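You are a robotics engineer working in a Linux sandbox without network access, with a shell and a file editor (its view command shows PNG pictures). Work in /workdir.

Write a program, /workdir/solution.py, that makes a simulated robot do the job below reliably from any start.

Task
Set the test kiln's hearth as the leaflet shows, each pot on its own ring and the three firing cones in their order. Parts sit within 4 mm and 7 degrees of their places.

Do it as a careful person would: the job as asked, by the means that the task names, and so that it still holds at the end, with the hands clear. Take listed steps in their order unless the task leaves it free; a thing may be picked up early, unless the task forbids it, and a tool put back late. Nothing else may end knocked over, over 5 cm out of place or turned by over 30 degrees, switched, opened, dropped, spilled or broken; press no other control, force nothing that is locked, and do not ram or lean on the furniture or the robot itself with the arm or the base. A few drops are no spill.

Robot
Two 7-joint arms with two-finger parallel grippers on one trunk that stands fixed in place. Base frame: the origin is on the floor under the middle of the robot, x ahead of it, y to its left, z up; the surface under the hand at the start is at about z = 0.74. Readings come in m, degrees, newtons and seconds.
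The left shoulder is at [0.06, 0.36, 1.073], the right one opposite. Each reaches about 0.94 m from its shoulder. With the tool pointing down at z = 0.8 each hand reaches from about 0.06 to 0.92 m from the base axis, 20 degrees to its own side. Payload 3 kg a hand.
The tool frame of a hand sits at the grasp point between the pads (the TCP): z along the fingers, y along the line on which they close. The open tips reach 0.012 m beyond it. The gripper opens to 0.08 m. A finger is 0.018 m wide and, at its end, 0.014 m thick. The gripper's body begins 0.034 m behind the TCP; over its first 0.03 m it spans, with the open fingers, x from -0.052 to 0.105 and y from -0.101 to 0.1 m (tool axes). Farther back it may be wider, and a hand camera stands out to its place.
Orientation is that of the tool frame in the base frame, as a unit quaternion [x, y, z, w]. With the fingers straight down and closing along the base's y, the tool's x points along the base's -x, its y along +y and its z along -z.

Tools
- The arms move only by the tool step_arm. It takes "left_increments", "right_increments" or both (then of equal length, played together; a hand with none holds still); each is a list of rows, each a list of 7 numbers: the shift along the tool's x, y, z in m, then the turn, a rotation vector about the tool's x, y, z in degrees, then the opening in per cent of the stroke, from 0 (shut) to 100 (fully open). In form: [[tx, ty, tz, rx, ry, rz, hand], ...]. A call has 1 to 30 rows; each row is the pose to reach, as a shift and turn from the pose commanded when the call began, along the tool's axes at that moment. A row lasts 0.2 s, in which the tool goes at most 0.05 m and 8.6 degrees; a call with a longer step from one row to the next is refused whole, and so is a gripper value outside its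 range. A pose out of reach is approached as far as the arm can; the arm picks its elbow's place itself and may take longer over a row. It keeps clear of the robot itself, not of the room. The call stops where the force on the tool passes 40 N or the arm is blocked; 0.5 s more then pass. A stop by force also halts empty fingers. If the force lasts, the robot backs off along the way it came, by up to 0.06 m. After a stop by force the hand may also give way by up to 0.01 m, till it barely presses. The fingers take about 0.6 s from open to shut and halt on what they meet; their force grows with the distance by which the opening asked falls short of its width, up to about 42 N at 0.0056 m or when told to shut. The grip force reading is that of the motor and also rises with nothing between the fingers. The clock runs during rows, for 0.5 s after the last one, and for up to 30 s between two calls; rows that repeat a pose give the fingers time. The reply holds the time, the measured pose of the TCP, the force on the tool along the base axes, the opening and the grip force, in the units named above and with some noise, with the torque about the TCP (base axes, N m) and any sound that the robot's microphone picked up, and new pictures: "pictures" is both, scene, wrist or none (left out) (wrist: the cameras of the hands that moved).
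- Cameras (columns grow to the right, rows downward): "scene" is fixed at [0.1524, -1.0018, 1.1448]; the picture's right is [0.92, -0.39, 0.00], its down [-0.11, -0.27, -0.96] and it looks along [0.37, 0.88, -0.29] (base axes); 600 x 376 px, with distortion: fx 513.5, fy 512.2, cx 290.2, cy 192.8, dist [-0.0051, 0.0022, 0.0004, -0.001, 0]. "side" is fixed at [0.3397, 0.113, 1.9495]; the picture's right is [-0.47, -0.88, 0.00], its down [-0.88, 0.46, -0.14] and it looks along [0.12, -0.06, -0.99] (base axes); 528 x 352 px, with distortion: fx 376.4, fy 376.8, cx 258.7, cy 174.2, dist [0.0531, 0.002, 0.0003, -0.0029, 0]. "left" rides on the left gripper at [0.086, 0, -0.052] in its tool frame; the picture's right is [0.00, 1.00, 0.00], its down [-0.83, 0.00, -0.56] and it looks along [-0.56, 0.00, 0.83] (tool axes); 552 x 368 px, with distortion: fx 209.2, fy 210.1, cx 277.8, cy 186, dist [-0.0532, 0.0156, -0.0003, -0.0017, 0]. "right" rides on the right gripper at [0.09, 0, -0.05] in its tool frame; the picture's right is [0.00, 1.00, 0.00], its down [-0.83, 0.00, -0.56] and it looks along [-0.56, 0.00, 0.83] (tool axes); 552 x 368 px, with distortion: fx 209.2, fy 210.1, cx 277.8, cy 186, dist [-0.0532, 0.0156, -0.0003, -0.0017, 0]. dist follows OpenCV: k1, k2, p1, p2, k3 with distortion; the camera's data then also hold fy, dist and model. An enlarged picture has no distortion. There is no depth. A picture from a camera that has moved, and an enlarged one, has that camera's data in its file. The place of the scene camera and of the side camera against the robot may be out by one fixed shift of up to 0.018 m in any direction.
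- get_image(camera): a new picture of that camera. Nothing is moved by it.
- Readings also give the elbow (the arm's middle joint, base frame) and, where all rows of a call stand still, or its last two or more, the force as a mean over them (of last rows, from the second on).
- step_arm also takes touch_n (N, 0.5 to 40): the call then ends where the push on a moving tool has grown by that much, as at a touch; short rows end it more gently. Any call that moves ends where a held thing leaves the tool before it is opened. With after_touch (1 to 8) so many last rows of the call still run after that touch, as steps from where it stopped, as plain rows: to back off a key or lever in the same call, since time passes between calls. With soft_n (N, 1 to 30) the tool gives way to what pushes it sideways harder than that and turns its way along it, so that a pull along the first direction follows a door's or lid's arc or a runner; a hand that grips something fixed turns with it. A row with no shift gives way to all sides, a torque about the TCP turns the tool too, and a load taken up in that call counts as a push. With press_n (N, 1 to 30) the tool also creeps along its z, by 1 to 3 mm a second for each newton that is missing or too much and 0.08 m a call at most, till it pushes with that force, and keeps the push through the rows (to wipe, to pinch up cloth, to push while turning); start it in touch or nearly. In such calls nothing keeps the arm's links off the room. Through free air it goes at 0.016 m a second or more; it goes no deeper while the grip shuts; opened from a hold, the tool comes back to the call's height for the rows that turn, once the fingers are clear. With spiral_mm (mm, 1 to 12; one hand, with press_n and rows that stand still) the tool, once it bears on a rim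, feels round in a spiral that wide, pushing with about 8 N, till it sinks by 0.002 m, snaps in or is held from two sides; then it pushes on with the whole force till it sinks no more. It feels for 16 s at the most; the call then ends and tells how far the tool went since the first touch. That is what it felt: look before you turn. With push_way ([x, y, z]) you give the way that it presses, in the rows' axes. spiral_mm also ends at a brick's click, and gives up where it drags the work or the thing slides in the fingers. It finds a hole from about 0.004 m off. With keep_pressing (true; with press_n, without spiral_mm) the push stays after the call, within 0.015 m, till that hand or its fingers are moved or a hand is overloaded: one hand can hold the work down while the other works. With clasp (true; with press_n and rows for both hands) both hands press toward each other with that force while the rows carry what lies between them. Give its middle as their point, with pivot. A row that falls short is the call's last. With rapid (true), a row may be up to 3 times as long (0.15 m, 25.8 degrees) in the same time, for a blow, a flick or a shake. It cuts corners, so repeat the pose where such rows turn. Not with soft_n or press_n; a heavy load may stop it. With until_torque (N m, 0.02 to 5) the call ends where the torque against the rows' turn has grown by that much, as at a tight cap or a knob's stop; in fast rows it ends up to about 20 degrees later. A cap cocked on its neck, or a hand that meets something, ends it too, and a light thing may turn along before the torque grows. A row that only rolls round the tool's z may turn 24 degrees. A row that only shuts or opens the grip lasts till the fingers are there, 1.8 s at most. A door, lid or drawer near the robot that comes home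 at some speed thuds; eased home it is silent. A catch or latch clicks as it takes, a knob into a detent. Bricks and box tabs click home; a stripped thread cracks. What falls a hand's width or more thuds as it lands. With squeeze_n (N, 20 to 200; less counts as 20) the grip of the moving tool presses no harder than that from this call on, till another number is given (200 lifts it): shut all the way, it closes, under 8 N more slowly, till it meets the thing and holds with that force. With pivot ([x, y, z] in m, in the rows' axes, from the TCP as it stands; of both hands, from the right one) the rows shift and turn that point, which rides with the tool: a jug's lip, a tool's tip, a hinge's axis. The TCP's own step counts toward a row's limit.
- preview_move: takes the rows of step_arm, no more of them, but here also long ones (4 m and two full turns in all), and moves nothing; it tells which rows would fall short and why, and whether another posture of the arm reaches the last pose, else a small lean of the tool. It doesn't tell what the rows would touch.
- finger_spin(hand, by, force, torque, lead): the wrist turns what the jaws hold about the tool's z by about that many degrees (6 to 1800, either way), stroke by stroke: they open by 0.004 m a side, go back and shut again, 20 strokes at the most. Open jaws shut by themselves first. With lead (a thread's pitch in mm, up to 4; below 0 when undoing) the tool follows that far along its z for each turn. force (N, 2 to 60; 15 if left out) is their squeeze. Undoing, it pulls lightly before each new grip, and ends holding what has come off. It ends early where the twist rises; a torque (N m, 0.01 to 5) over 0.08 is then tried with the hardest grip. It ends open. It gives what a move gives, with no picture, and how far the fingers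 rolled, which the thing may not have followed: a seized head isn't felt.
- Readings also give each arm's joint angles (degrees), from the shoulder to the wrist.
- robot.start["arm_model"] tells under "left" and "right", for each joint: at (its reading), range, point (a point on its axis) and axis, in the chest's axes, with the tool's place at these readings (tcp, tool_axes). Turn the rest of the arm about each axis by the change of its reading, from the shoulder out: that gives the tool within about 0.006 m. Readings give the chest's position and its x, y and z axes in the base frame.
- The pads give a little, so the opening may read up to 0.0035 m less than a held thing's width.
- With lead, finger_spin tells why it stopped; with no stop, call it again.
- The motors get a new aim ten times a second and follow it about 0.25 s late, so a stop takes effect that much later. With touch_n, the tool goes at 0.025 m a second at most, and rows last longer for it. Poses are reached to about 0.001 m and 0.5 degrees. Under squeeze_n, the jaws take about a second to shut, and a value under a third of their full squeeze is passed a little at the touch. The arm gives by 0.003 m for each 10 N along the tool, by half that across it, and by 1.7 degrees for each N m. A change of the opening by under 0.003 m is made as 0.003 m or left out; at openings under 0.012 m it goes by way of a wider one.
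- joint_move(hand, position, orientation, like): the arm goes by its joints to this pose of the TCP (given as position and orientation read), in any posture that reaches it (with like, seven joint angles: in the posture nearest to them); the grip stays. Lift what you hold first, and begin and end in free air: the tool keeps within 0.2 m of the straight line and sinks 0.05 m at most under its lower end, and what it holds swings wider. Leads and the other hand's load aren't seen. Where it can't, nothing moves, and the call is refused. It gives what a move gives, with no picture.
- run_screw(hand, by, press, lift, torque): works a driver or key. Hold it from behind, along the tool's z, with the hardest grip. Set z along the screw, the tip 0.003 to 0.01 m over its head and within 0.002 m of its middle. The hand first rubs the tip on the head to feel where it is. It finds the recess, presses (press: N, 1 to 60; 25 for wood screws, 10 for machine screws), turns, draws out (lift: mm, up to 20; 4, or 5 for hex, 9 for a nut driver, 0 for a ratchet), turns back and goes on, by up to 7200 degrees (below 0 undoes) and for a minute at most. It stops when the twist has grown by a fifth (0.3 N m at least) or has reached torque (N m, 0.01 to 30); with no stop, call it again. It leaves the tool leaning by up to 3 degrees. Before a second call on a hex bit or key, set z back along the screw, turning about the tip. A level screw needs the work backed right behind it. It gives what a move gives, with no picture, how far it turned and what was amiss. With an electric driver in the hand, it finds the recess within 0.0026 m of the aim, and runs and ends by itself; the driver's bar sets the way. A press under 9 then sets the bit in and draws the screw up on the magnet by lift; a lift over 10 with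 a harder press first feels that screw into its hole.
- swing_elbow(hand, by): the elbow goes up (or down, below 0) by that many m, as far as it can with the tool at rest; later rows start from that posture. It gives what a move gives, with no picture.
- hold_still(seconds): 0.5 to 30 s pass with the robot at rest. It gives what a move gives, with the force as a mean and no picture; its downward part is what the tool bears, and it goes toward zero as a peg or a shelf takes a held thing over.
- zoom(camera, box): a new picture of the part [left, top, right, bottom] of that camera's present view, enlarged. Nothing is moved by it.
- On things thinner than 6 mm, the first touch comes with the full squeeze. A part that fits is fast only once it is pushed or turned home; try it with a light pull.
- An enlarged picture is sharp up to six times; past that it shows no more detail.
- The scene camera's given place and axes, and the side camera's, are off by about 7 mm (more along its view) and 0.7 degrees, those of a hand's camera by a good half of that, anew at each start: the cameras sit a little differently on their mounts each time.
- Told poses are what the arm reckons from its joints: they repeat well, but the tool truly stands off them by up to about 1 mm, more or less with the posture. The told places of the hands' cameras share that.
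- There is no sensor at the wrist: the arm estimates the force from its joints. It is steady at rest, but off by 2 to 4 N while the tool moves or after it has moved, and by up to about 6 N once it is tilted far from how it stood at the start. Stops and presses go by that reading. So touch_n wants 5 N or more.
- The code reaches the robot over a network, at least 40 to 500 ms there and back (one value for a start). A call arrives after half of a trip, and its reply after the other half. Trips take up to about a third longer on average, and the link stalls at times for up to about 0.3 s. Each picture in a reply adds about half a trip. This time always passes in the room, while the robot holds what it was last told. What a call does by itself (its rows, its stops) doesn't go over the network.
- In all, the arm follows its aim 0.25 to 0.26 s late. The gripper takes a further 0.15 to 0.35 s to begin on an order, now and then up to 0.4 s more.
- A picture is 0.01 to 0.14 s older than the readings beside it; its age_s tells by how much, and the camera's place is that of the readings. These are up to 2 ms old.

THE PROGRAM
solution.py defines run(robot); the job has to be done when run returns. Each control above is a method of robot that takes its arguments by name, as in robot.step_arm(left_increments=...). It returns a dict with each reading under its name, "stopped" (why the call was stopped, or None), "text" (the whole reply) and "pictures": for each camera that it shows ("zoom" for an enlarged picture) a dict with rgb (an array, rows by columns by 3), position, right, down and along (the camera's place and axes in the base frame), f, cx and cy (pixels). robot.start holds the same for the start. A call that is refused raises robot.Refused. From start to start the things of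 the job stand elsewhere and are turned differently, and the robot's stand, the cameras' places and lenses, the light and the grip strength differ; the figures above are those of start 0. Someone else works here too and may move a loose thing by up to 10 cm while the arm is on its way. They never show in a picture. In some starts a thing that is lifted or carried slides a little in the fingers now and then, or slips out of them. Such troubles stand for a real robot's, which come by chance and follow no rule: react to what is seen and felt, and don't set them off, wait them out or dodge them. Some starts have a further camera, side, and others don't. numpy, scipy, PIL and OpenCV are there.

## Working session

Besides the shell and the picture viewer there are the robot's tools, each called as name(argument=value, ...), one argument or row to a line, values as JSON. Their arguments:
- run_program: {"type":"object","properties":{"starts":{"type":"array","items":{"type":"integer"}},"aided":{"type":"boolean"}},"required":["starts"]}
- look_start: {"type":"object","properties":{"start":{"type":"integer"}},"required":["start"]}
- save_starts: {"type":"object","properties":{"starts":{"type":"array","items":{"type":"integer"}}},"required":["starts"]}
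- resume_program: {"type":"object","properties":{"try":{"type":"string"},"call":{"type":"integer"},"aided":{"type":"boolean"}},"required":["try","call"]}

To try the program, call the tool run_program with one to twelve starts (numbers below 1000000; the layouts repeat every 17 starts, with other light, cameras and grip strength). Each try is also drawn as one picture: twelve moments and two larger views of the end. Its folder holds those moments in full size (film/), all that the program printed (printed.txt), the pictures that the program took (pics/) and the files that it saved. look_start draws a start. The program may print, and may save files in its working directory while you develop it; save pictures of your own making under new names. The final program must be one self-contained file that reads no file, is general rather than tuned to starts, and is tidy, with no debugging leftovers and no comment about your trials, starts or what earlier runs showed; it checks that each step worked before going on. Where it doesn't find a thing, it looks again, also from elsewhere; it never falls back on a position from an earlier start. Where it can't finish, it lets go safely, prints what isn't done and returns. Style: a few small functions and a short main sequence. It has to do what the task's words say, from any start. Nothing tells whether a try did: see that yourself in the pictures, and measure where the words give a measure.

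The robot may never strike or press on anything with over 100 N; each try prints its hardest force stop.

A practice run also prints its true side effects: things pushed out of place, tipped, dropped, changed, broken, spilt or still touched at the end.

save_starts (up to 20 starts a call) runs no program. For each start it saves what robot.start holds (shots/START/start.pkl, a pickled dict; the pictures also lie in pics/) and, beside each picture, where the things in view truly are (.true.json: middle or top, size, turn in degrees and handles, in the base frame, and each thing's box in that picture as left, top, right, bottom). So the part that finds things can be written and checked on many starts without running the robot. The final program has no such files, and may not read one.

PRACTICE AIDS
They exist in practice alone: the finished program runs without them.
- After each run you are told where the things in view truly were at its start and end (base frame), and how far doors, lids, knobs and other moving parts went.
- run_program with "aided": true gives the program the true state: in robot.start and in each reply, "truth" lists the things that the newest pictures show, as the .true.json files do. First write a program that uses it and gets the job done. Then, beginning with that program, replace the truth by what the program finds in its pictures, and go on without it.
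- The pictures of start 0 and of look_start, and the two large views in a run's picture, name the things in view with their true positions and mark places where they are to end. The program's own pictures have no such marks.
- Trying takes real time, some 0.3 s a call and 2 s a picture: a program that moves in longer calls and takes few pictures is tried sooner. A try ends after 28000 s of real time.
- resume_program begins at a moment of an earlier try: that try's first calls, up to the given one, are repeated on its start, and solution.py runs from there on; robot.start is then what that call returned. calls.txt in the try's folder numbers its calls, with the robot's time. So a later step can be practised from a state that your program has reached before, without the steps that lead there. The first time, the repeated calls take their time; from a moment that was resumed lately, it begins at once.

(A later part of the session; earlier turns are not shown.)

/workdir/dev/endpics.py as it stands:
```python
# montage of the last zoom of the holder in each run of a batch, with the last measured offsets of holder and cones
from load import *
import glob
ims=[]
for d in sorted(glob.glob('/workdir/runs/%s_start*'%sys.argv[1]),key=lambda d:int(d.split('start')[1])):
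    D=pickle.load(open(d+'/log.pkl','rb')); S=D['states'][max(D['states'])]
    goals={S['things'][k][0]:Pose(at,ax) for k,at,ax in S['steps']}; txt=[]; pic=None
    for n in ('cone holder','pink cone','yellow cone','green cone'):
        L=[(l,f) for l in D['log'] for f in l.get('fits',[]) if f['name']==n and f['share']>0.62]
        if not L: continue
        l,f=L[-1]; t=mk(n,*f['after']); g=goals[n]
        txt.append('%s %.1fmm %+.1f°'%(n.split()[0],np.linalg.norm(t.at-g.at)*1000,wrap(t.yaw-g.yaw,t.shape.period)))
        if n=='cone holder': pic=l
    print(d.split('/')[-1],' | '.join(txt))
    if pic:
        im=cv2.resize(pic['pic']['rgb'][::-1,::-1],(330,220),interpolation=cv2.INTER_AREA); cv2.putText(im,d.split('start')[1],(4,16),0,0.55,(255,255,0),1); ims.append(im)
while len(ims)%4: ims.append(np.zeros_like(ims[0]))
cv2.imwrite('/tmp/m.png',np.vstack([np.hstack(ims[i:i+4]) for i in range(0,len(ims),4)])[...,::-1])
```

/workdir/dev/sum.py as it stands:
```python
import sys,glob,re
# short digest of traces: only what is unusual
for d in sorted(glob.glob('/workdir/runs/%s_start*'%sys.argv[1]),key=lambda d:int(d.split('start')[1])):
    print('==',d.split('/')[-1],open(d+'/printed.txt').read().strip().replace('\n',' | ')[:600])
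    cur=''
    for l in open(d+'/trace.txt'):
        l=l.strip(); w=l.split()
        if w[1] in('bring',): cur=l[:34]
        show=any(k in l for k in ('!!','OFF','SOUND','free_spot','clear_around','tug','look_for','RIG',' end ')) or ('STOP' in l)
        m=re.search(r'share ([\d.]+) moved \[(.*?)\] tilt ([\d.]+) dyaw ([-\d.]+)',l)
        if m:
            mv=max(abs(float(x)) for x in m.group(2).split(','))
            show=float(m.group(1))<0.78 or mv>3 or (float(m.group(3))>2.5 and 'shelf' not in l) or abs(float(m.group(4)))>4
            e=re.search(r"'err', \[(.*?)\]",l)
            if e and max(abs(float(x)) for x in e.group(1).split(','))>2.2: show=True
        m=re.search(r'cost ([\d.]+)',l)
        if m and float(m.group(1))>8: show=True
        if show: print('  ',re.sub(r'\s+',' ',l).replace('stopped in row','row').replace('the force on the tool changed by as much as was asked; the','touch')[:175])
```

run_program(
  starts=[810,811,812,813,814,815,816,817,818,819,820,821],
)

```text
start 810: the program ran to its end; ended at 1133 s after 568 calls; force stops 0; side effects: none; picture: runs/050_start810/film.png
truly, at the start (base frame, m): tall kiln prop middle [0.601, 0.0, 0.793], turned -125.0 degrees; tall kiln prop middle [0.531, 0.046, 0.793], turned 16.0 degrees; tall kiln prop middle [0.62, 0.4, 0.793], turned 70.0 degrees; green bud bottle middle [0.882, -0.464, 0.778], turned -96.0 degrees; black bud bottle middle [0.791, -0.544, 0.778], turned 25.0 degrees; blue bud bottle middle [0.89, -0.154, 0.778], turned 71.0 degrees; three-ring kiln shelf middle [0.781, 0.242, 0.779], turned -82.0 degrees; short kiln prop middle [0.578, 0.215, 0.779], turned -76.0 degrees; short kiln prop middle [0.538, 0.137, 0.779], turned -159.0 degrees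; short kiln prop middle [0.569, 0.266, 0.779], turned 95.0 degrees; white sake cup middle [0.694, -0.601, 0.763], turned -13.0 degrees; red sake cup middle [0.558, -0.252, 0.763], turned 20.0 degrees; yellow sake cup middle [0.556, -0.355, 0.763], turned -123.0 degrees; top kiln shelf middle [0.704, -0.287, 0.779], turned -99.0 degrees; brown salt jar middle [0.857, -0.324, 0.759], turned 55.0 degrees; salt jar lid middle [0.64, -0.458, 0.753], turned 173.0 degrees
truly, at the end (base frame, m): tall kiln prop middle [0.795, -0.128, 0.833], turned -171.0 degrees; tall kiln prop middle [0.796, 0.028, 0.833], turned 17.0 degrees; tall kiln prop middle [0.675, -0.05, 0.833], turned 40.0 degrees; green bud bottle middle [0.69, 0.015, 0.818], turned -92.0 degrees; black bud bottle middle [0.781, -0.051, 0.818], turned 90.0 degrees; blue bud bottle middle [0.691, -0.115, 0.818], turned 90.0 degrees; three-ring kiln shelf middle [0.736, -0.05, 0.872], turned -90.0 degrees; short kiln prop middle [0.796, 0.028, 0.915], turned 179.0 degrees; short kiln prop middle [0.795, -0.128, 0.915], turned 171.0 degrees; short kiln prop middle [0.675, -0.05, 0.915], turned 80.0 degrees; white sake cup middle [0.691, 0.014, 0.899], turned 2.0 degrees; red sake cup middle [0.781, -0.049, 0.899], turned 35.0 degrees; yellow sake cup middle [0.691, -0.114, 0.899], turned -3.0 degrees; top kiln shelf middle [0.735, -0.05, 0.94], turned -90.0 degrees; brown salt jar middle [0.714, -0.001, 0.963], turned 85.0 degrees; salt jar lid middle [0.713, -0.002, 0.988], turned -111.0 degrees

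start 811: the program ran to its end; ended at 822 s after 520 calls; force stops 0; side effects: none; picture: runs/050_start811/film.png
truly, at the start (base frame, m): tall kiln prop middle [0.461, 0.078, 0.793], turned -109.0 degrees; tall kiln prop middle [0.563, 0.213, 0.793], turned 91.0 degrees; tall kiln prop middle [0.57, 0.316, 0.793], turned 74.0 degrees; green bud bottle middle [0.871, -0.068, 0.778], turned -101.0 degrees; black bud bottle middle [0.796, -0.441, 0.778], turned -118.0 degrees; blue bud bottle middle [0.577, -0.186, 0.778], turned -74.0 degrees; three-ring kiln shelf middle [0.795, 0.221, 0.779], turned -90.0 degrees; short kiln prop middle [0.55, 0.428, 0.779], turned 180.0 degrees; short kiln prop middle [0.504, 0.333, 0.779], turned 70.0 degrees; short kiln prop middle [0.491, 0.273, 0.779], turned 20.0 degrees; white sake cup middle [0.584, -0.376, 0.763], turned 88.0 degrees; red sake cup middle [0.499, -0.234, 0.763], turned 72.0 degrees; yellow sake cup middle [0.578, -0.265, 0.763], turned -90.0 degrees; top kiln shelf middle [0.709, -0.253, 0.779], turned -89.0 degrees; brown salt jar middle [0.683, -0.472, 0.759], turned 7.0 degrees; salt jar lid middle [0.505, -0.365, 0.753], turned 152.0 degrees
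truly, at the end (base frame, m): tall kiln prop middle [0.744, -0.078, 0.834], turned -139.0 degrees; tall kiln prop middle [0.746, 0.078, 0.833], turned 91.0 degrees; tall kiln prop middle [0.625, 0.0, 0.833], turned 44.0 degrees; green bud bottle middle [0.641, 0.064, 0.818], turned 180.0 degrees; black bud bottle middle [0.731, 0.0, 0.818], turned -89.0 degrees; blue bud bottle middle [0.64, -0.064, 0.818], turned 180.0 degrees; three-ring kiln shelf middle [0.685, 0.001, 0.872], turned -90.0 degrees; short kiln prop middle [0.625, 0.0, 0.915], turned 135.0 degrees; short kiln prop middle [0.745, 0.078, 0.915], turned 70.0 degrees; short kiln prop middle [0.745, -0.079, 0.915], turned -11.0 degrees; white sake cup middle [0.641, 0.064, 0.899], turned 88.0 degrees; red sake cup middle [0.731, 0.0, 0.899], turned 102.0 degrees; yellow sake cup middle [0.641, -0.064, 0.899], turned 15.0 degrees; top kiln shelf middle [0.686, 0.0, 0.94], turned -90.0 degrees; brown salt jar middle [0.663, 0.05, 0.963], turned 52.0 degrees; salt jar lid middle [0.663, 0.05, 0.988], turned 179.0 degrees

start 812: the program ran to its end; ended at 812 s after 522 calls; force stops 0; side effects: none; picture: runs/050_start812/film.png
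truly, at the start (base frame, m): tall kiln prop middle [0.559, 0.064, 0.793], turned 30.0 degrees; tall kiln prop middle [0.478, 0.357, 0.793], turned 124.0 degrees; tall kiln prop middle [0.635, 0.177, 0.793], turned -89.0 degrees; green bud bottle middle [0.548, -0.403, 0.778], turned -41.0 degrees; black bud bottle middle [0.49, -0.278, 0.778], turned -115.0 degrees; blue bud bottle middle [0.868, -0.279, 0.778], turned -86.0 degrees; three-ring kiln shelf middle [0.776, 0.143, 0.779], turned -81.0 degrees; short kiln prop middle [0.499, 0.255, 0.779], turned -39.0 degrees; short kiln prop middle [0.64, 0.277, 0.779], turned -89.0 degrees; short kiln prop middle [0.518, 0.19, 0.779], turned -42.0 degrees; white sake cup middle [0.573, -0.291, 0.763], turned -166.0 degrees; red sake cup middle [0.473, -0.405, 0.763], turned 70.0 degrees; yellow sake cup middle [0.606, -0.568, 0.763], turned 164.0 degrees; top kiln shelf middle [0.707, -0.364, 0.779], turned -90.0 degrees; brown salt jar middle [0.719, -0.552, 0.759], turned 124.0 degrees; salt jar lid middle [0.497, -0.518, 0.753], turned -93.0 degrees
truly, at the end (base frame, m): tall kiln prop middle [0.744, -0.178, 0.834], turned 1.0 degrees; tall kiln prop middle [0.625, -0.101, 0.834], turned 79.0 degrees; tall kiln prop middle [0.745, -0.023, 0.833], turned -104.0 degrees; green bud bottle middle [0.639, -0.037, 0.818], turned 0.0 degrees; black bud bottle middle [0.73, -0.1, 0.818], turned -90.0 degrees; blue bud bottle middle [0.64, -0.164, 0.818], turned -90.0 degrees; three-ring kiln shelf middle [0.685, -0.1, 0.872], turned -90.0 degrees; short kiln prop middle [0.744, -0.022, 0.915], turned -69.0 degrees; short kiln prop middle [0.625, -0.1, 0.915], turned -118.0 degrees; short kiln prop middle [0.744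, -0.179, 0.915], turned -131.0 degrees; white sake cup middle [0.642, -0.036, 0.899], turned -150.0 degrees; red sake cup middle [0.731, -0.1, 0.899], turned 85.0 degrees; yellow sake cup middle [0.64, -0.165, 0.899], turned -76.0 degrees; top kiln shelf middle [0.685, -0.1, 0.94], turned -90.0 degrees; brown salt jar middle [0.663, -0.05, 0.963], turned 147.0 degrees; salt jar lid middle [0.662, -0.05, 0.988], turned -48.0 degrees

start 813: the program ran to its end; ended at 810 s after 524 calls; force stops 0; side effects: none; picture: runs/050_start813/film.png
truly, at the start (base frame, m): tall kiln prop middle [0.719, 0.086, 0.793], turned -40.0 degrees; tall kiln prop middle [0.488, 0.393, 0.793], turned -41.0 degrees; tall kiln prop middle [0.6, 0.343, 0.793], turned -19.0 degrees; green bud bottle middle [0.616, -0.397, 0.778], turned 63.0 degrees; black bud bottle middle [0.559, -0.572, 0.778], turned 57.0 degrees; blue bud bottle middle [0.601, -0.259, 0.778], turned 79.0 degrees; three-ring kiln shelf middle [0.735, 0.227, 0.779], turned -83.0 degrees; short kiln prop middle [0.536, 0.298, 0.779], turned 143.0 degrees; short kiln prop middle [0.572, 0.163, 0.779], turned 54.0 degrees; short kiln prop middle [0.483, 0.006, 0.779], turned 21.0 degrees; white sake cup middle [0.668, -0.578, 0.763], turned 77.0 degrees; red sake cup middle [0.5, -0.235, 0.763], turned -168.0 degrees; yellow sake cup middle [0.535, -0.442, 0.763], turned -133.0 degrees; top kiln shelf middle [0.742, -0.323, 0.779], turned -89.0 degrees; brown salt jar middle [0.647, -0.485, 0.759], turned 134.0 degrees; salt jar lid middle [0.796, -0.506, 0.753], turned -157.0 degrees
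truly, at the end (base frame, m): tall kiln prop middle [0.746, -0.128, 0.833], turned -10.0 degrees; tall kiln prop middle [0.625, -0.05, 0.833], turned -70.0 degrees; tall kiln prop middle [0.745, 0.028, 0.833], turned -49.0 degrees; green bud bottle middle [0.641, 0.015, 0.818], turned 90.0 degrees; black bud bottle middle [0.731, -0.051, 0.818], turned 90.0 degrees; blue bud bottle middle [0.641, -0.114, 0.818], turned 0.0 degrees; three-ring kiln shelf middle [0.685, -0.049, 0.872], turned -90.0 degrees; short kiln prop middle [0.625, -0.05, 0.915], turned 127.0 degrees; short kiln prop middle [0.745, 0.028, 0.915], turned 39.0 degrees; short kiln prop middle [0.745, -0.129, 0.915], turned -10.0 degrees; white sake cup middle [0.641, 0.013, 0.899], turned 92.0 degrees; red sake cup middle [0.731, -0.049, 0.899], turned -168.0 degrees; yellow sake cup middle [0.641, -0.113, 0.899], turned -13.0 degrees; top kiln shelf middle [0.685, -0.05, 0.94], turned -90.0 degrees; brown salt jar middle [0.663, 0.0, 0.963], turned 179.0 degrees; salt jar lid middle [0.664, 0.0, 0.988], turned 38.0 degrees

start 814: the program ran to its end; ended at 771 s after 500 calls; force stops 0; side effects: none; picture: runs/050_start814/film.png
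truly, at the start (base frame, m): tall kiln prop middle [0.783, 0.11, 0.793], turned -9.0 degrees; tall kiln prop middle [0.804, 0.209, 0.793], turned 130.0 degrees; tall kiln prop middle [0.588, 0.418, 0.793], turned 172.0 degrees; green bud bottle middle [0.434, -0.202, 0.778], turned -164.0 degrees; black bud bottle middle [0.522, -0.414, 0.778], turned -65.0 degrees; blue bud bottle middle [0.521, -0.227, 0.778], turned -109.0 degrees; three-ring kiln shelf middle [0.669, 0.283, 0.779], turned -90.0 degrees; short kiln prop middle [0.498, 0.19, 0.779], turned -1.0 degrees; short kiln prop middle [0.437, 0.203, 0.779], turned 51.0 degrees; short kiln prop middle [0.473, 0.281, 0.779], turned -158.0 degrees; white sake cup middle [0.439, -0.47, 0.763], turned 2.0 degrees; red sake cup middle [0.426, -0.272, 0.763], turned -162.0 degrees; yellow sake cup middle [0.521, -0.157, 0.763], turned -175.0 degrees; top kiln shelf middle [0.712, -0.305, 0.779], turned -91.0 degrees; brown salt jar middle [0.674, -0.543, 0.759], turned 87.0 degrees; salt jar lid middle [0.513, -0.328, 0.753], turned -27.0 degrees
truly, at the end (base frame, m): tall kiln prop middle [0.696, -0.079, 0.833], turned -99.0 degrees; tall kiln prop middle [0.696, 0.077, 0.833], turned 85.0 degrees; tall kiln prop middle [0.575, 0.0, 0.833], turned 142.0 degrees; green bud bottle middle [0.592, 0.063, 0.818], turned 180.0 degrees; black bud bottle middle [0.681, 0.0, 0.818], turned 0.0 degrees; blue bud bottle middle [0.59, -0.064, 0.818], turned -180.0 degrees; three-ring kiln shelf middle [0.636, 0.0, 0.872], turned -90.0 degrees; short kiln prop middle [0.695, -0.078, 0.915], turned -31.0 degrees; short kiln prop middle [0.695, 0.077, 0.915], turned 52.0 degrees; short kiln prop middle [0.575,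 -0.001, 0.915], turned -173.0 degrees; white sake cup middle [0.591, 0.064, 0.899], turned 17.0 degrees; red sake cup middle [0.68, 0.0, 0.899], turned -72.0 degrees; yellow sake cup middle [0.591, -0.064, 0.899], turned -114.0 degrees; top kiln shelf middle [0.635, 0.0, 0.94], turned -90.0 degrees; brown salt jar middle [0.613, 0.05, 0.963], turned 132.0 degrees; salt jar lid middle [0.613, 0.051, 0.988], turned 3.0 degrees

start 815: the program ran to its end; ended at 980 s after 526 calls; force stops 0; side effects: none; picture: runs/050_start815/film.png
truly, at the start (base frame, m): tall kiln prop middle [0.494, 0.154, 0.793], turned 114.0 degrees; tall kiln prop middle [0.446, 0.22, 0.793], turned -104.0 degrees; tall kiln prop middle [0.505, 0.235, 0.793], turned 59.0 degrees; green bud bottle middle [0.561, -0.246, 0.778], turned -100.0 degrees; black bud bottle middle [0.693, -0.481, 0.778], turned 74.0 degrees; blue bud bottle middle [0.797, -0.081, 0.778], turned 143.0 degrees; three-ring kiln shelf middle [0.693, 0.196, 0.779], turned -71.0 degrees; short kiln prop middle [0.511, 0.291, 0.779], turned 151.0 degrees; short kiln prop middle [0.513, 0.096, 0.779], turned 120.0 degrees; short kiln prop middle [0.531, 0.366, 0.779], turned -9.0 degrees; white sake cup middle [0.467, -0.368, 0.763], turned -114.0 degrees; red sake cup middle [0.485, -0.266, 0.763], turned 125.0 degrees; yellow sake cup middle [0.446, -0.458, 0.763], turned 110.0 degrees; top kiln shelf middle [0.693, -0.312, 0.779], turned -92.0 degrees; brown salt jar middle [0.693, -0.598, 0.759], turned 167.0 degrees; salt jar lid middle [0.611, -0.521, 0.753], turned 131.0 degrees
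truly, at the end (base frame, m): tall kiln prop middle [0.695, -0.128, 0.833], turned 84.0 degrees; tall kiln prop middle [0.695, 0.027, 0.833], turned -43.0 degrees; tall kiln prop middle [0.575, -0.05, 0.833], turned 30.0 degrees; green bud bottle middle [0.591, 0.015, 0.818], turned -90.0 degrees; black bud bottle middle [0.682, -0.05, 0.818], turned 91.0 degrees; blue bud bottle middle [0.591, -0.114, 0.818], turned -90.0 degrees; three-ring kiln shelf middle [0.636, -0.049, 0.872], turned -90.0 degrees; short kiln prop middle [0.695, 0.028, 0.915], turned 138.0 degrees; short kiln prop middle [0.695, -0.128, 0.915], turned 90.0 degrees; short kiln prop middle [0.575, -0.05, 0.915], turned -55.0 degrees; white sake cup middle [0.592, 0.015, 0.899], turned -114.0 degrees; red sake cup middle [0.68, -0.05, 0.899], turned 139.0 degrees; yellow sake cup middle [0.59, -0.114, 0.899], turned -161.0 degrees; top kiln shelf middle [0.635, -0.05, 0.94], turned -90.0 degrees; brown salt jar middle [0.614, 0.0, 0.963], turned -148.0 degrees; salt jar lid middle [0.614, 0.0, 0.988], turned 176.0 degrees
the yellow cup is not where it was

start 816: the program ran to its end; ended at 950 s after 508 calls; force stops 0; side effects: none; picture: runs/050_start816/film.png
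truly, at the start (base frame, m): tall kiln prop middle [0.464, 0.43, 0.793], turned 45.0 degrees; tall kiln prop middle [0.464, 0.054, 0.793], turned -161.0 degrees; tall kiln prop middle [0.713, 0.093, 0.793], turned -66.0 degrees; green bud bottle middle [0.748, -0.073, 0.778], turned 137.0 degrees; black bud bottle middle [0.384, -0.342, 0.778], turned 93.0 degrees; blue bud bottle middle [0.475, -0.197, 0.778], turned 37.0 degrees; three-ring kiln shelf middle [0.577, 0.235, 0.779], turned -87.0 degrees; short kiln prop middle [0.799, 0.042, 0.779], turned -106.0 degrees; short kiln prop middle [0.442, 0.294, 0.779], turned 46.0 degrees; short kiln prop middle [0.41, 0.216, 0.779], turned -105.0 degrees; white sake cup middle [0.565, -0.507, 0.763], turned 172.0 degrees; red sake cup middle [0.457, -0.301, 0.763], turned 154.0 degrees; yellow sake cup middle [0.383, -0.22, 0.763], turned 3.0 degrees; top kiln shelf middle [0.62, -0.265, 0.779], turned -90.0 degrees; brown salt jar middle [0.484, -0.407, 0.759], turned 88.0 degrees; salt jar lid middle [0.651, -0.493, 0.753], turned 178.0 degrees
truly, at the end (base frame, m): tall kiln prop middle [0.524, 0.0, 0.833], turned -15.0 degrees; tall kiln prop middle [0.645, -0.078, 0.833], turned -176.0 degrees; tall kiln prop middle [0.645, 0.077, 0.833], turned -81.0 degrees; green bud bottle middle [0.541, 0.064, 0.818], turned 0.0 degrees; black bud bottle middle [0.632, 0.0, 0.818], turned 90.0 degrees; blue bud bottle middle [0.54, -0.063, 0.818], turned 89.0 degrees; three-ring kiln shelf middle [0.585, 0.0, 0.872], turned -90.0 degrees; short kiln prop middle [0.644, -0.078, 0.915], turned -16.0 degrees; short kiln prop middle [0.525, -0.001, 0.915], turned 16.0 degrees; short kiln prop middle [0.645, 0.077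, 0.915], turned -120.0 degrees; white sake cup middle [0.542, 0.064, 0.899], turned -173.0 degrees; red sake cup middle [0.632, 0.001, 0.899], turned 155.0 degrees; yellow sake cup middle [0.541, -0.064, 0.899], turned 78.0 degrees; top kiln shelf middle [0.586, 0.0, 0.94], turned -90.0 degrees; brown salt jar middle [0.563, 0.051, 0.963], turned 133.0 degrees; salt jar lid middle [0.564, 0.05, 0.988], turned -122.0 degrees

start 817: the program ran to its end; ended at 895 s after 549 calls; force stops 0; side effects: none; picture: runs/050_start817/film.png
truly, at the start (base frame, m): tall kiln prop middle [0.457, 0.108, 0.793], turned -40.0 degrees; tall kiln prop middle [0.38, 0.465, 0.793], turned 152.0 degrees; tall kiln prop middle [0.54, 0.239, 0.793], turned -58.0 degrees; green bud bottle middle [0.5, -0.213, 0.778], turned -69.0 degrees; black bud bottle middle [0.373, -0.152, 0.778], turned 109.0 degrees; blue bud bottle middle [0.75, -0.006, 0.778], turned 158.0 degrees; three-ring kiln shelf middle [0.672, 0.347, 0.779], turned -84.0 degrees; short kiln prop middle [0.455, 0.285, 0.779], turned 7.0 degrees; short kiln prop middle [0.568, 0.185, 0.779], turned -26.0 degrees; short kiln prop middle [0.4, 0.19, 0.779], turned -18.0 degrees; white sake cup middle [0.387, -0.327, 0.763], turned 47.0 degrees; red sake cup middle [0.447, -0.429, 0.763], turned -137.0 degrees; yellow sake cup middle [0.472, -0.133, 0.763], turned 68.0 degrees; top kiln shelf middle [0.632, -0.236, 0.779], turned -91.0 degrees; brown salt jar middle [0.619, -0.436, 0.759], turned -10.0 degrees; salt jar lid middle [0.688, -0.339, 0.753], turned 59.0 degrees
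truly, at the end (base frame, m): tall kiln prop middle [0.646, -0.028, 0.833], turned -55.0 degrees; tall kiln prop middle [0.525, 0.049, 0.833], turned 107.0 degrees; tall kiln prop middle [0.645, 0.127, 0.833], turned -58.0 degrees; green bud bottle middle [0.542, 0.114, 0.818], turned -90.0 degrees; black bud bottle middle [0.629, 0.049, 0.818], turned 180.0 degrees; blue bud bottle middle [0.541, -0.015, 0.818], turned -91.0 degrees; three-ring kiln shelf middle [0.585, 0.05, 0.872], turned -90.0 degrees; short kiln prop middle [0.525, 0.05, 0.915], turned -8.0 degrees; short kiln prop middle [0.645, -0.029, 0.915], turned -11.0 degrees; short kiln prop middle [0.645, 0.128, 0.915], turned -3.0 degrees; white sake cup middle [0.541, 0.114, 0.899], turned 47.0 degrees; red sake cup middle [0.63, 0.051, 0.899], turned -17.0 degrees; yellow sake cup middle [0.542, -0.013, 0.899], turned 68.0 degrees; top kiln shelf middle [0.585, 0.05, 0.94], turned -90.0 degrees; brown salt jar middle [0.563, 0.1, 0.963], turned 50.0 degrees; salt jar lid middle [0.563, 0.1, 0.988], turned 119.0 degrees

start 818: the program ran to its end; ended at 1018 s after 552 calls; force stops 0; side effects: none; picture: runs/050_start818/film.png
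truly, at the start (base frame, m): tall kiln prop middle [0.506, 0.323, 0.793], turned 1.0 degrees; tall kiln prop middle [0.758, 0.048, 0.793], turned -113.0 degrees; tall kiln prop middle [0.434, 0.315, 0.793], turned -46.0 degrees; green bud bottle middle [0.652, -0.525, 0.778], turned 154.0 degrees; black bud bottle middle [0.724, -0.524, 0.778], turned -176.0 degrees; blue bud bottle middle [0.837, -0.149, 0.778], turned 104.0 degrees; three-ring kiln shelf middle [0.711, 0.218, 0.779], turned -67.0 degrees; short kiln prop middle [0.536, 0.136, 0.779], turned 156.0 degrees; short kiln prop middle [0.506, 0.012, 0.779], turned 13.0 degrees; short kiln prop middle [0.608, 0.388, 0.779], turned 107.0 degrees; white sake cup middle [0.527, -0.374, 0.763], turned 35.0 degrees; red sake cup middle [0.518, -0.216, 0.763], turned -85.0 degrees; yellow sake cup middle [0.537, -0.293, 0.763], turned 24.0 degrees; top kiln shelf middle [0.67, -0.315, 0.779], turned -90.0 degrees; brown salt jar middle [0.561, -0.509, 0.759], turned 102.0 degrees; salt jar lid middle [0.739, -0.44, 0.753], turned 137.0 degrees
truly, at the end (base frame, m): tall kiln prop middle [0.576, -0.051, 0.833], turned -44.0 degrees; tall kiln prop middle [0.696, -0.128, 0.834], turned -127.0 degrees; tall kiln prop middle [0.696, 0.027, 0.834], turned -91.0 degrees; green bud bottle middle [0.591, 0.014, 0.818], turned 180.0 degrees; black bud bottle middle [0.682, -0.05, 0.818], turned -90.0 degrees; blue bud bottle middle [0.591, -0.114, 0.818], turned 180.0 degrees; three-ring kiln shelf middle [0.635, -0.05, 0.872], turned -90.0 degrees; short kiln prop middle [0.695, 0.028, 0.915], turned 157.0 degrees; short kiln prop middle [0.695, -0.128, 0.915], turned 57.0 degrees; short kiln prop middle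 [0.575, -0.05, 0.915], turned 2.0 degrees; white sake cup middle [0.591, 0.014, 0.899], turned 35.0 degrees; red sake cup middle [0.681, -0.049, 0.899], turned -116.0 degrees; yellow sake cup middle [0.59, -0.115, 0.899], turned 129.0 degrees; top kiln shelf middle [0.636, -0.05, 0.94], turned -90.0 degrees; brown salt jar middle [0.613, 0.0, 0.963], turned 147.0 degrees; salt jar lid middle [0.613, 0.0, 0.988], turned -58.0 degrees

start 819: the program ran to its end; ended at 931 s after 550 calls; force stops 0; side effects: none; picture: runs/050_start819/film.png
truly, at the start (base frame, m): tall kiln prop middle [0.514, 0.369, 0.793], turned 109.0 degrees; tall kiln prop middle [0.7, 0.269, 0.793], turned 132.0 degrees; tall kiln prop middle [0.633, 0.45, 0.793], turned -113.0 degrees; green bud bottle middle [0.594, -0.256, 0.778], turned -3.0 degrees; black bud bottle middle [0.77, -0.329, 0.778], turned 103.0 degrees; blue bud bottle middle [0.619, -0.096, 0.778], turned -74.0 degrees; three-ring kiln shelf middle [0.843, 0.318, 0.779], turned -96.0 degrees; short kiln prop middle [0.573, 0.383, 0.779], turned -172.0 degrees; short kiln prop middle [0.577, 0.445, 0.779], turned 29.0 degrees; short kiln prop middle [0.63, 0.53, 0.779], turned 11.0 degrees; white sake cup middle [0.52, -0.238, 0.763], turned 115.0 degrees; red sake cup middle [0.526, -0.123, 0.763], turned -88.0 degrees; yellow sake cup middle [0.598, -0.182, 0.763], turned 178.0 degrees; top kiln shelf middle [0.77, -0.164, 0.779], turned -90.0 degrees; brown salt jar middle [0.667, -0.325, 0.759], turned 103.0 degrees; salt jar lid middle [0.733, -0.443, 0.753], turned 64.0 degrees
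truly, at the end (base frame, m): tall kiln prop middle [0.795, 0.178, 0.833], turned 94.0 degrees; tall kiln prop middle [0.795, 0.022, 0.833], turned 102.0 degrees; tall kiln prop middle [0.675, 0.099, 0.833], turned -157.0 degrees; green bud bottle middle [0.691, 0.164, 0.818], turned 1.0 degrees; black bud bottle middle [0.781, 0.1, 0.818], turned -180.0 degrees; blue bud bottle middle [0.691, 0.037, 0.818], turned -1.0 degrees; three-ring kiln shelf middle [0.735, 0.1, 0.872], turned -90.0 degrees; short kiln prop middle [0.795, 0.021, 0.915], turned 87.0 degrees; short kiln prop middle [0.795, 0.178, 0.915], turned -31.0 degrees; short kiln prop middle [0.675, 0.099, 0.915], turned -34.0 degrees; white sake cup middle [0.691, 0.163, 0.899], turned 72.0 degrees; red sake cup middle [0.782, 0.099, 0.899], turned -59.0 degrees; yellow sake cup middle [0.691, 0.037, 0.899], turned -77.0 degrees; top kiln shelf middle [0.736, 0.1, 0.94], turned -90.0 degrees; brown salt jar middle [0.713, 0.152, 0.963], turned 133.0 degrees; salt jar lid middle [0.712, 0.152, 0.988], turned 138.0 degrees
the short prop slipped from the fingers
the yellow cup is not where it was

start 820: the program ran to its end; ended at 866 s after 512 calls; force stops 0; side effects: none; picture: runs/050_start820/film.png
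truly, at the start (base frame, m): tall kiln prop middle [0.755, 0.066, 0.793], turned -152.0 degrees; tall kiln prop middle [0.451, 0.187, 0.793], turned 166.0 degrees; tall kiln prop middle [0.498, 0.11, 0.793], turned 68.0 degrees; green bud bottle middle [0.623, -0.499, 0.778], turned 94.0 degrees; black bud bottle middle [0.538, -0.452, 0.778], turned -69.0 degrees; blue bud bottle middle [0.457, -0.442, 0.778], turned 171.0 degrees; three-ring kiln shelf middle [0.651, 0.301, 0.779], turned -95.0 degrees; short kiln prop middle [0.416, 0.323, 0.779], turned -119.0 degrees; short kiln prop middle [0.556, 0.134, 0.779], turned 176.0 degrees; short kiln prop middle [0.525, 0.338, 0.779], turned 70.0 degrees; white sake cup middle [0.486, -0.339, 0.763], turned -87.0 degrees; red sake cup middle [0.521, -0.196, 0.763], turned -69.0 degrees; yellow sake cup middle [0.398, -0.306, 0.763], turned -154.0 degrees; top kiln shelf middle [0.652, -0.249, 0.779], turned -92.0 degrees; brown salt jar middle [0.74, -0.516, 0.759], turned -118.0 degrees; salt jar lid middle [0.431, -0.228, 0.753], turned 99.0 degrees
truly, at the end (base frame, m): tall kiln prop middle [0.695, -0.078, 0.834], turned -152.0 degrees; tall kiln prop middle [0.575, 0.0, 0.833], turned 165.0 degrees; tall kiln prop middle [0.696, 0.077, 0.833], turned 98.0 degrees; green bud bottle middle [0.591, 0.063, 0.818], turned 90.0 degrees; black bud bottle middle [0.681, 0.0, 0.818], turned 1.0 degrees; blue bud bottle middle [0.59, -0.064, 0.818], turned 90.0 degrees; three-ring kiln shelf middle [0.635, 0.0, 0.872], turned -90.0 degrees; short kiln prop middle [0.695, 0.078, 0.915], turned -149.0 degrees; short kiln prop middle [0.696, -0.078, 0.915], turned -154.0 degrees; short kiln prop middle [0.575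, 0.0, 0.915], turned 41.0 degrees; white sake cup middle [0.592, 0.064, 0.899], turned -87.0 degrees; red sake cup middle [0.681, 0.001, 0.899], turned -24.0 degrees; yellow sake cup middle [0.59, -0.063, 0.899], turned -81.0 degrees; top kiln shelf middle [0.636, 0.0, 0.94], turned -90.0 degrees; brown salt jar middle [0.615, 0.05, 0.963], turned -69.0 degrees; salt jar lid middle [0.615, 0.05, 0.988], turned 114.0 degrees

start 821: the program ran to its end; ended at 806 s after 522 calls; force stops 0; side effects: none; picture: runs/050_start821/film.png
truly, at the start (base frame, m): tall kiln prop middle [0.558, 0.189, 0.793], turned -163.0 degrees; tall kiln prop middle [0.405, 0.079, 0.793], turned -47.0 degrees; tall kiln prop middle [0.54, 0.113, 0.793], turned -19.0 degrees; green bud bottle middle [0.823, -0.228, 0.778], turned 79.0 degrees; black bud bottle middle [0.501, -0.415, 0.778], turned -96.0 degrees; blue bud bottle middle [0.405, 0.0, 0.778], turned -165.0 degrees; three-ring kiln shelf middle [0.717, 0.176, 0.779], turned -104.0 degrees; short kiln prop middle [0.537, 0.353, 0.779], turned 87.0 degrees; short kiln prop middle [0.48, -0.012, 0.779], turned -133.0 degrees; short kiln prop middle [0.466, 0.086, 0.779], turned 100.0 degrees; white sake cup middle [0.462, -0.232, 0.763], turned -37.0 degrees; red sake cup middle [0.545, -0.214, 0.763], turned -178.0 degrees; yellow sake cup middle [0.542, -0.302, 0.763], turned 9.0 degrees; top kiln shelf middle [0.677, -0.3, 0.779], turned -89.0 degrees; brown salt jar middle [0.67, -0.477, 0.759], turned -176.0 degrees; salt jar lid middle [0.463, -0.514, 0.753], turned -71.0 degrees
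truly, at the end (base frame, m): tall kiln prop middle [0.575, -0.049, 0.834], turned 167.0 degrees; tall kiln prop middle [0.694, -0.129, 0.833], turned -108.0 degrees; tall kiln prop middle [0.696, 0.027, 0.833], turned -35.0 degrees; green bud bottle middle [0.592, 0.014, 0.818], turned 90.0 degrees; black bud bottle middle [0.681, -0.051, 0.818], turned 0.0 degrees; blue bud bottle middle [0.589, -0.114, 0.818], turned -90.0 degrees; three-ring kiln shelf middle [0.635, -0.05, 0.872], turned -90.0 degrees; short kiln prop middle [0.575, -0.049, 0.915], turned 42.0 degrees; short kiln prop middle [0.695, -0.128, 0.915], turned -118.0 degrees; short kiln prop middle [0.695, 0.028, 0.915], turned 99.0 degrees; white sake cup middle [0.592, 0.015, 0.899], turned -52.0 degrees; red sake cup middle [0.681, -0.05, 0.899], turned -163.0 degrees; yellow sake cup middle [0.591, -0.114, 0.899], turned 39.0 degrees; top kiln shelf middle [0.635, -0.05, 0.94], turned -90.0 degrees; brown salt jar middle [0.613, 0.0, 0.963], turned -131.0 degrees; salt jar lid middle [0.613, 0.001, 0.988], turned -26.0 degrees
```

```bash
cd /workdir; cp -r src dev/src_v10; python3 dev/sum.py 050 | grep -v "STOP row.*touch" | grep -v "held share \(0.[89]\|1.00\)" | grep -v "free_spots\| end " | cut -c1-150 | head -70; cd dev; python3 endpics.py 050
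```

```text
== 050_start810 
   48 take right cost 16.6 tips 9 pick [ -8. -9. 141.] place -90.0
   163 take right cost 8.5 tips 62 pick [-19. -26. -36.] place -30.0
   443 fit jar held share 0.76 moved [-0.2, -2.2, 0.8] tilt 0.2 dyaw 0.1 z 0.9591
   443 fit jar held share 0.76 moved [-0.2, -2.2, 3.8] tilt 0.2 dyaw 0.1 z 0.9591
   468 fit lid share 0.77 moved [-0.6, -0.0, 0.0] tilt 0.0 dyaw 0.0 z 0.9750
   489 fit pink cone share 1.00 moved [-0.8, -0.5, 0.0] tilt 0.0 dyaw 5.6 z 0.9490
   513 take right cost 8.4 tips 27 pick [ -7. -14. -27.] place 90.0
== 050_start811 
== 050_start812 
   468 take right cost 8.1 tips 27 pick [-25. -26. 137.] place -90.0
   484 fit yellow cone held share 0.00 moved [0.0, 0.0, 0.0] tilt 0.4 dyaw 0.0 z 0.9758
   484 fit yellow cone held share 0.00 moved [0.0, 0.0, 0.0] tilt 0.4 dyaw 0.0 z 0.9728
   507 fit green cone held share 0.00 moved [0.0, 0.0, 0.0] tilt 0.2 dyaw 0.0 z 0.9759
   507 fit green cone held share 0.00 moved [0.0, 0.0, 0.0] tilt 0.2 dyaw 0.0 z 0.9729
   513 fit green cone share 1.00 moved [-1.5, -0.7, 0.0] tilt 0.0 dyaw 4.5 z 0.9490
   518 fit lid share 0.76 moved [-0.4, 0.9, 0.0] tilt 0.0 dyaw 0.0 z 0.9750
== 050_start813 
== 050_start814 
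== 050_start815 the yellow cup is not where it was
   314 fit yellow cup share 0.06 moved [-5.4, -0.3, 0.0] tilt 0.0 dyaw 0.0 z 0.7400
   315 fit yellow cup share 0.10 moved [-3.9, 1.8, 0.0] tilt 0.0 dyaw 0.0 z 0.7400
   315 !! Lost the yellow cup is not where it was
   315 look_for yellow cup
   326 -> look_for yellow cup middle [ 0.46 -0.366 0.763] tilt 0
== 050_start816 
   504 fit lid share 0.76 moved [0.3, -0.7, 0.0] tilt 0.0 dyaw 0.0 z 0.9750
== 050_start817 
   84 !! NoWay no way was found to take the lid to its place
   213 !! NoWay no way was found to take the lid to its place
   362 fit yellow cup held share 0.79 moved [0.1, -0.8, 4.6] tilt 0.5 dyaw 0.1 z 0.8916
   376 !! NoWay no way was found to take the lid to its place
   545 fit lid share 0.75 moved [0.4, 0.9, 0.0] tilt 0.0 dyaw 0.0 z 0.9750
== 050_start818 
   69 take right cost 9.3 tips 14 pick [ -7. -4. -60.] place 30.0
== 050_start819 the short prop slipped from the fingers | the yellow cup is not where it was
   218 STOP row 4 (left hand): the held thing left the tool; the commanded pose is now the [0.5743, 0.3829, 0.8591] [0.3, -0.3, -0.8] 0.0
   218 look_for short prop
   229 -> look_for short prop middle [0.575 0.381 0.779] tilt 0
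   334 fit yellow cup share 0.07 moved [1.6, -2.9, 0.0] tilt 0.0 dyaw 0.0 z 0.7400
   335 fit yellow cup share 0.07 moved [1.4, -2.6, 0.0] tilt 0.0 dyaw 0.0 z 0.7400
   335 !! Lost the yellow cup is not where it was
   335 look_for yellow cup
   345 -> look_for yellow cup middle [ 0.625 -0.228 0.763] tilt 0
   443 fit jar held share 0.73 moved [-1.9, -0.5, 1.1] tilt 0.5 dyaw 0.1 z 0.9595
   443 fit jar held share 0.73 moved [-1.9, -0.5, 4.1] tilt 0.5 dyaw 0.1 z 0.9595
== 050_start820 
   451 take right cost 9.8 tips 27 pick [ -8. -14. -30.] place 90.0
== 050_start821 
050_start810 cone 1.2mm -0.2° | pink 1.3mm +1.7° | yellow 1.2mm +1.3° | green 0.8mm +0.7°
050_start811 cone 0.3mm -0.2° | pink 0.4mm -0.6° | yellow 1.0mm +0.8° | green 0.3mm -0.7°
050_start812 cone 2.4mm -0.3° | pink 0.6mm +1.6° | yellow 1.4mm +1.3° | green 2.0mm +3.5°
050_start813 cone 0.2mm +0.2° | pink 0.8mm +0.3° | yellow 0.4mm +0.4° | green 0.8mm -0.8°
050_start814 cone 0.6mm +0.3° | pink 0.0mm +1.7° | yellow 0.8mm +0.2° | green 1.0mm -1.3°
050_start815 cone 0.8mm +0.4° | pink 1.3mm +0.8° | yellow 1.1mm -0.5° | green 1.4mm -1.2°
050_start816 cone 0.5mm -0.0° | pink 1.2mm -1.5° | yellow 0.6mm -0.4° | green 0.1mm -1.9°
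050_start817 cone 0.2mm -0.1° | pink 0.3mm -1.1° | yellow 0.7mm +1.8° | green 0.5mm +0.3°
050_start818 cone 0.8mm -0.0° | pink 0.7mm +0.4° | yellow 0.6mm -0.1° | green 0.5mm -1.4°
050_start819 cone 0.5mm -0.2° | pink 0.4mm -1.6° | yellow 0.5mm +0.7° | green 0.4mm +1.0°
050_start820 cone 0.7mm -0.2° | pink 0.9mm +1.2° | yellow 1.0mm +0.4° | green 1.2mm -1.5°
050_start821 cone 0.3mm -0.0° | pink 0.7mm +1.1° | yellow 0.3mm +0.1° | green 0.3mm -2.8°
```

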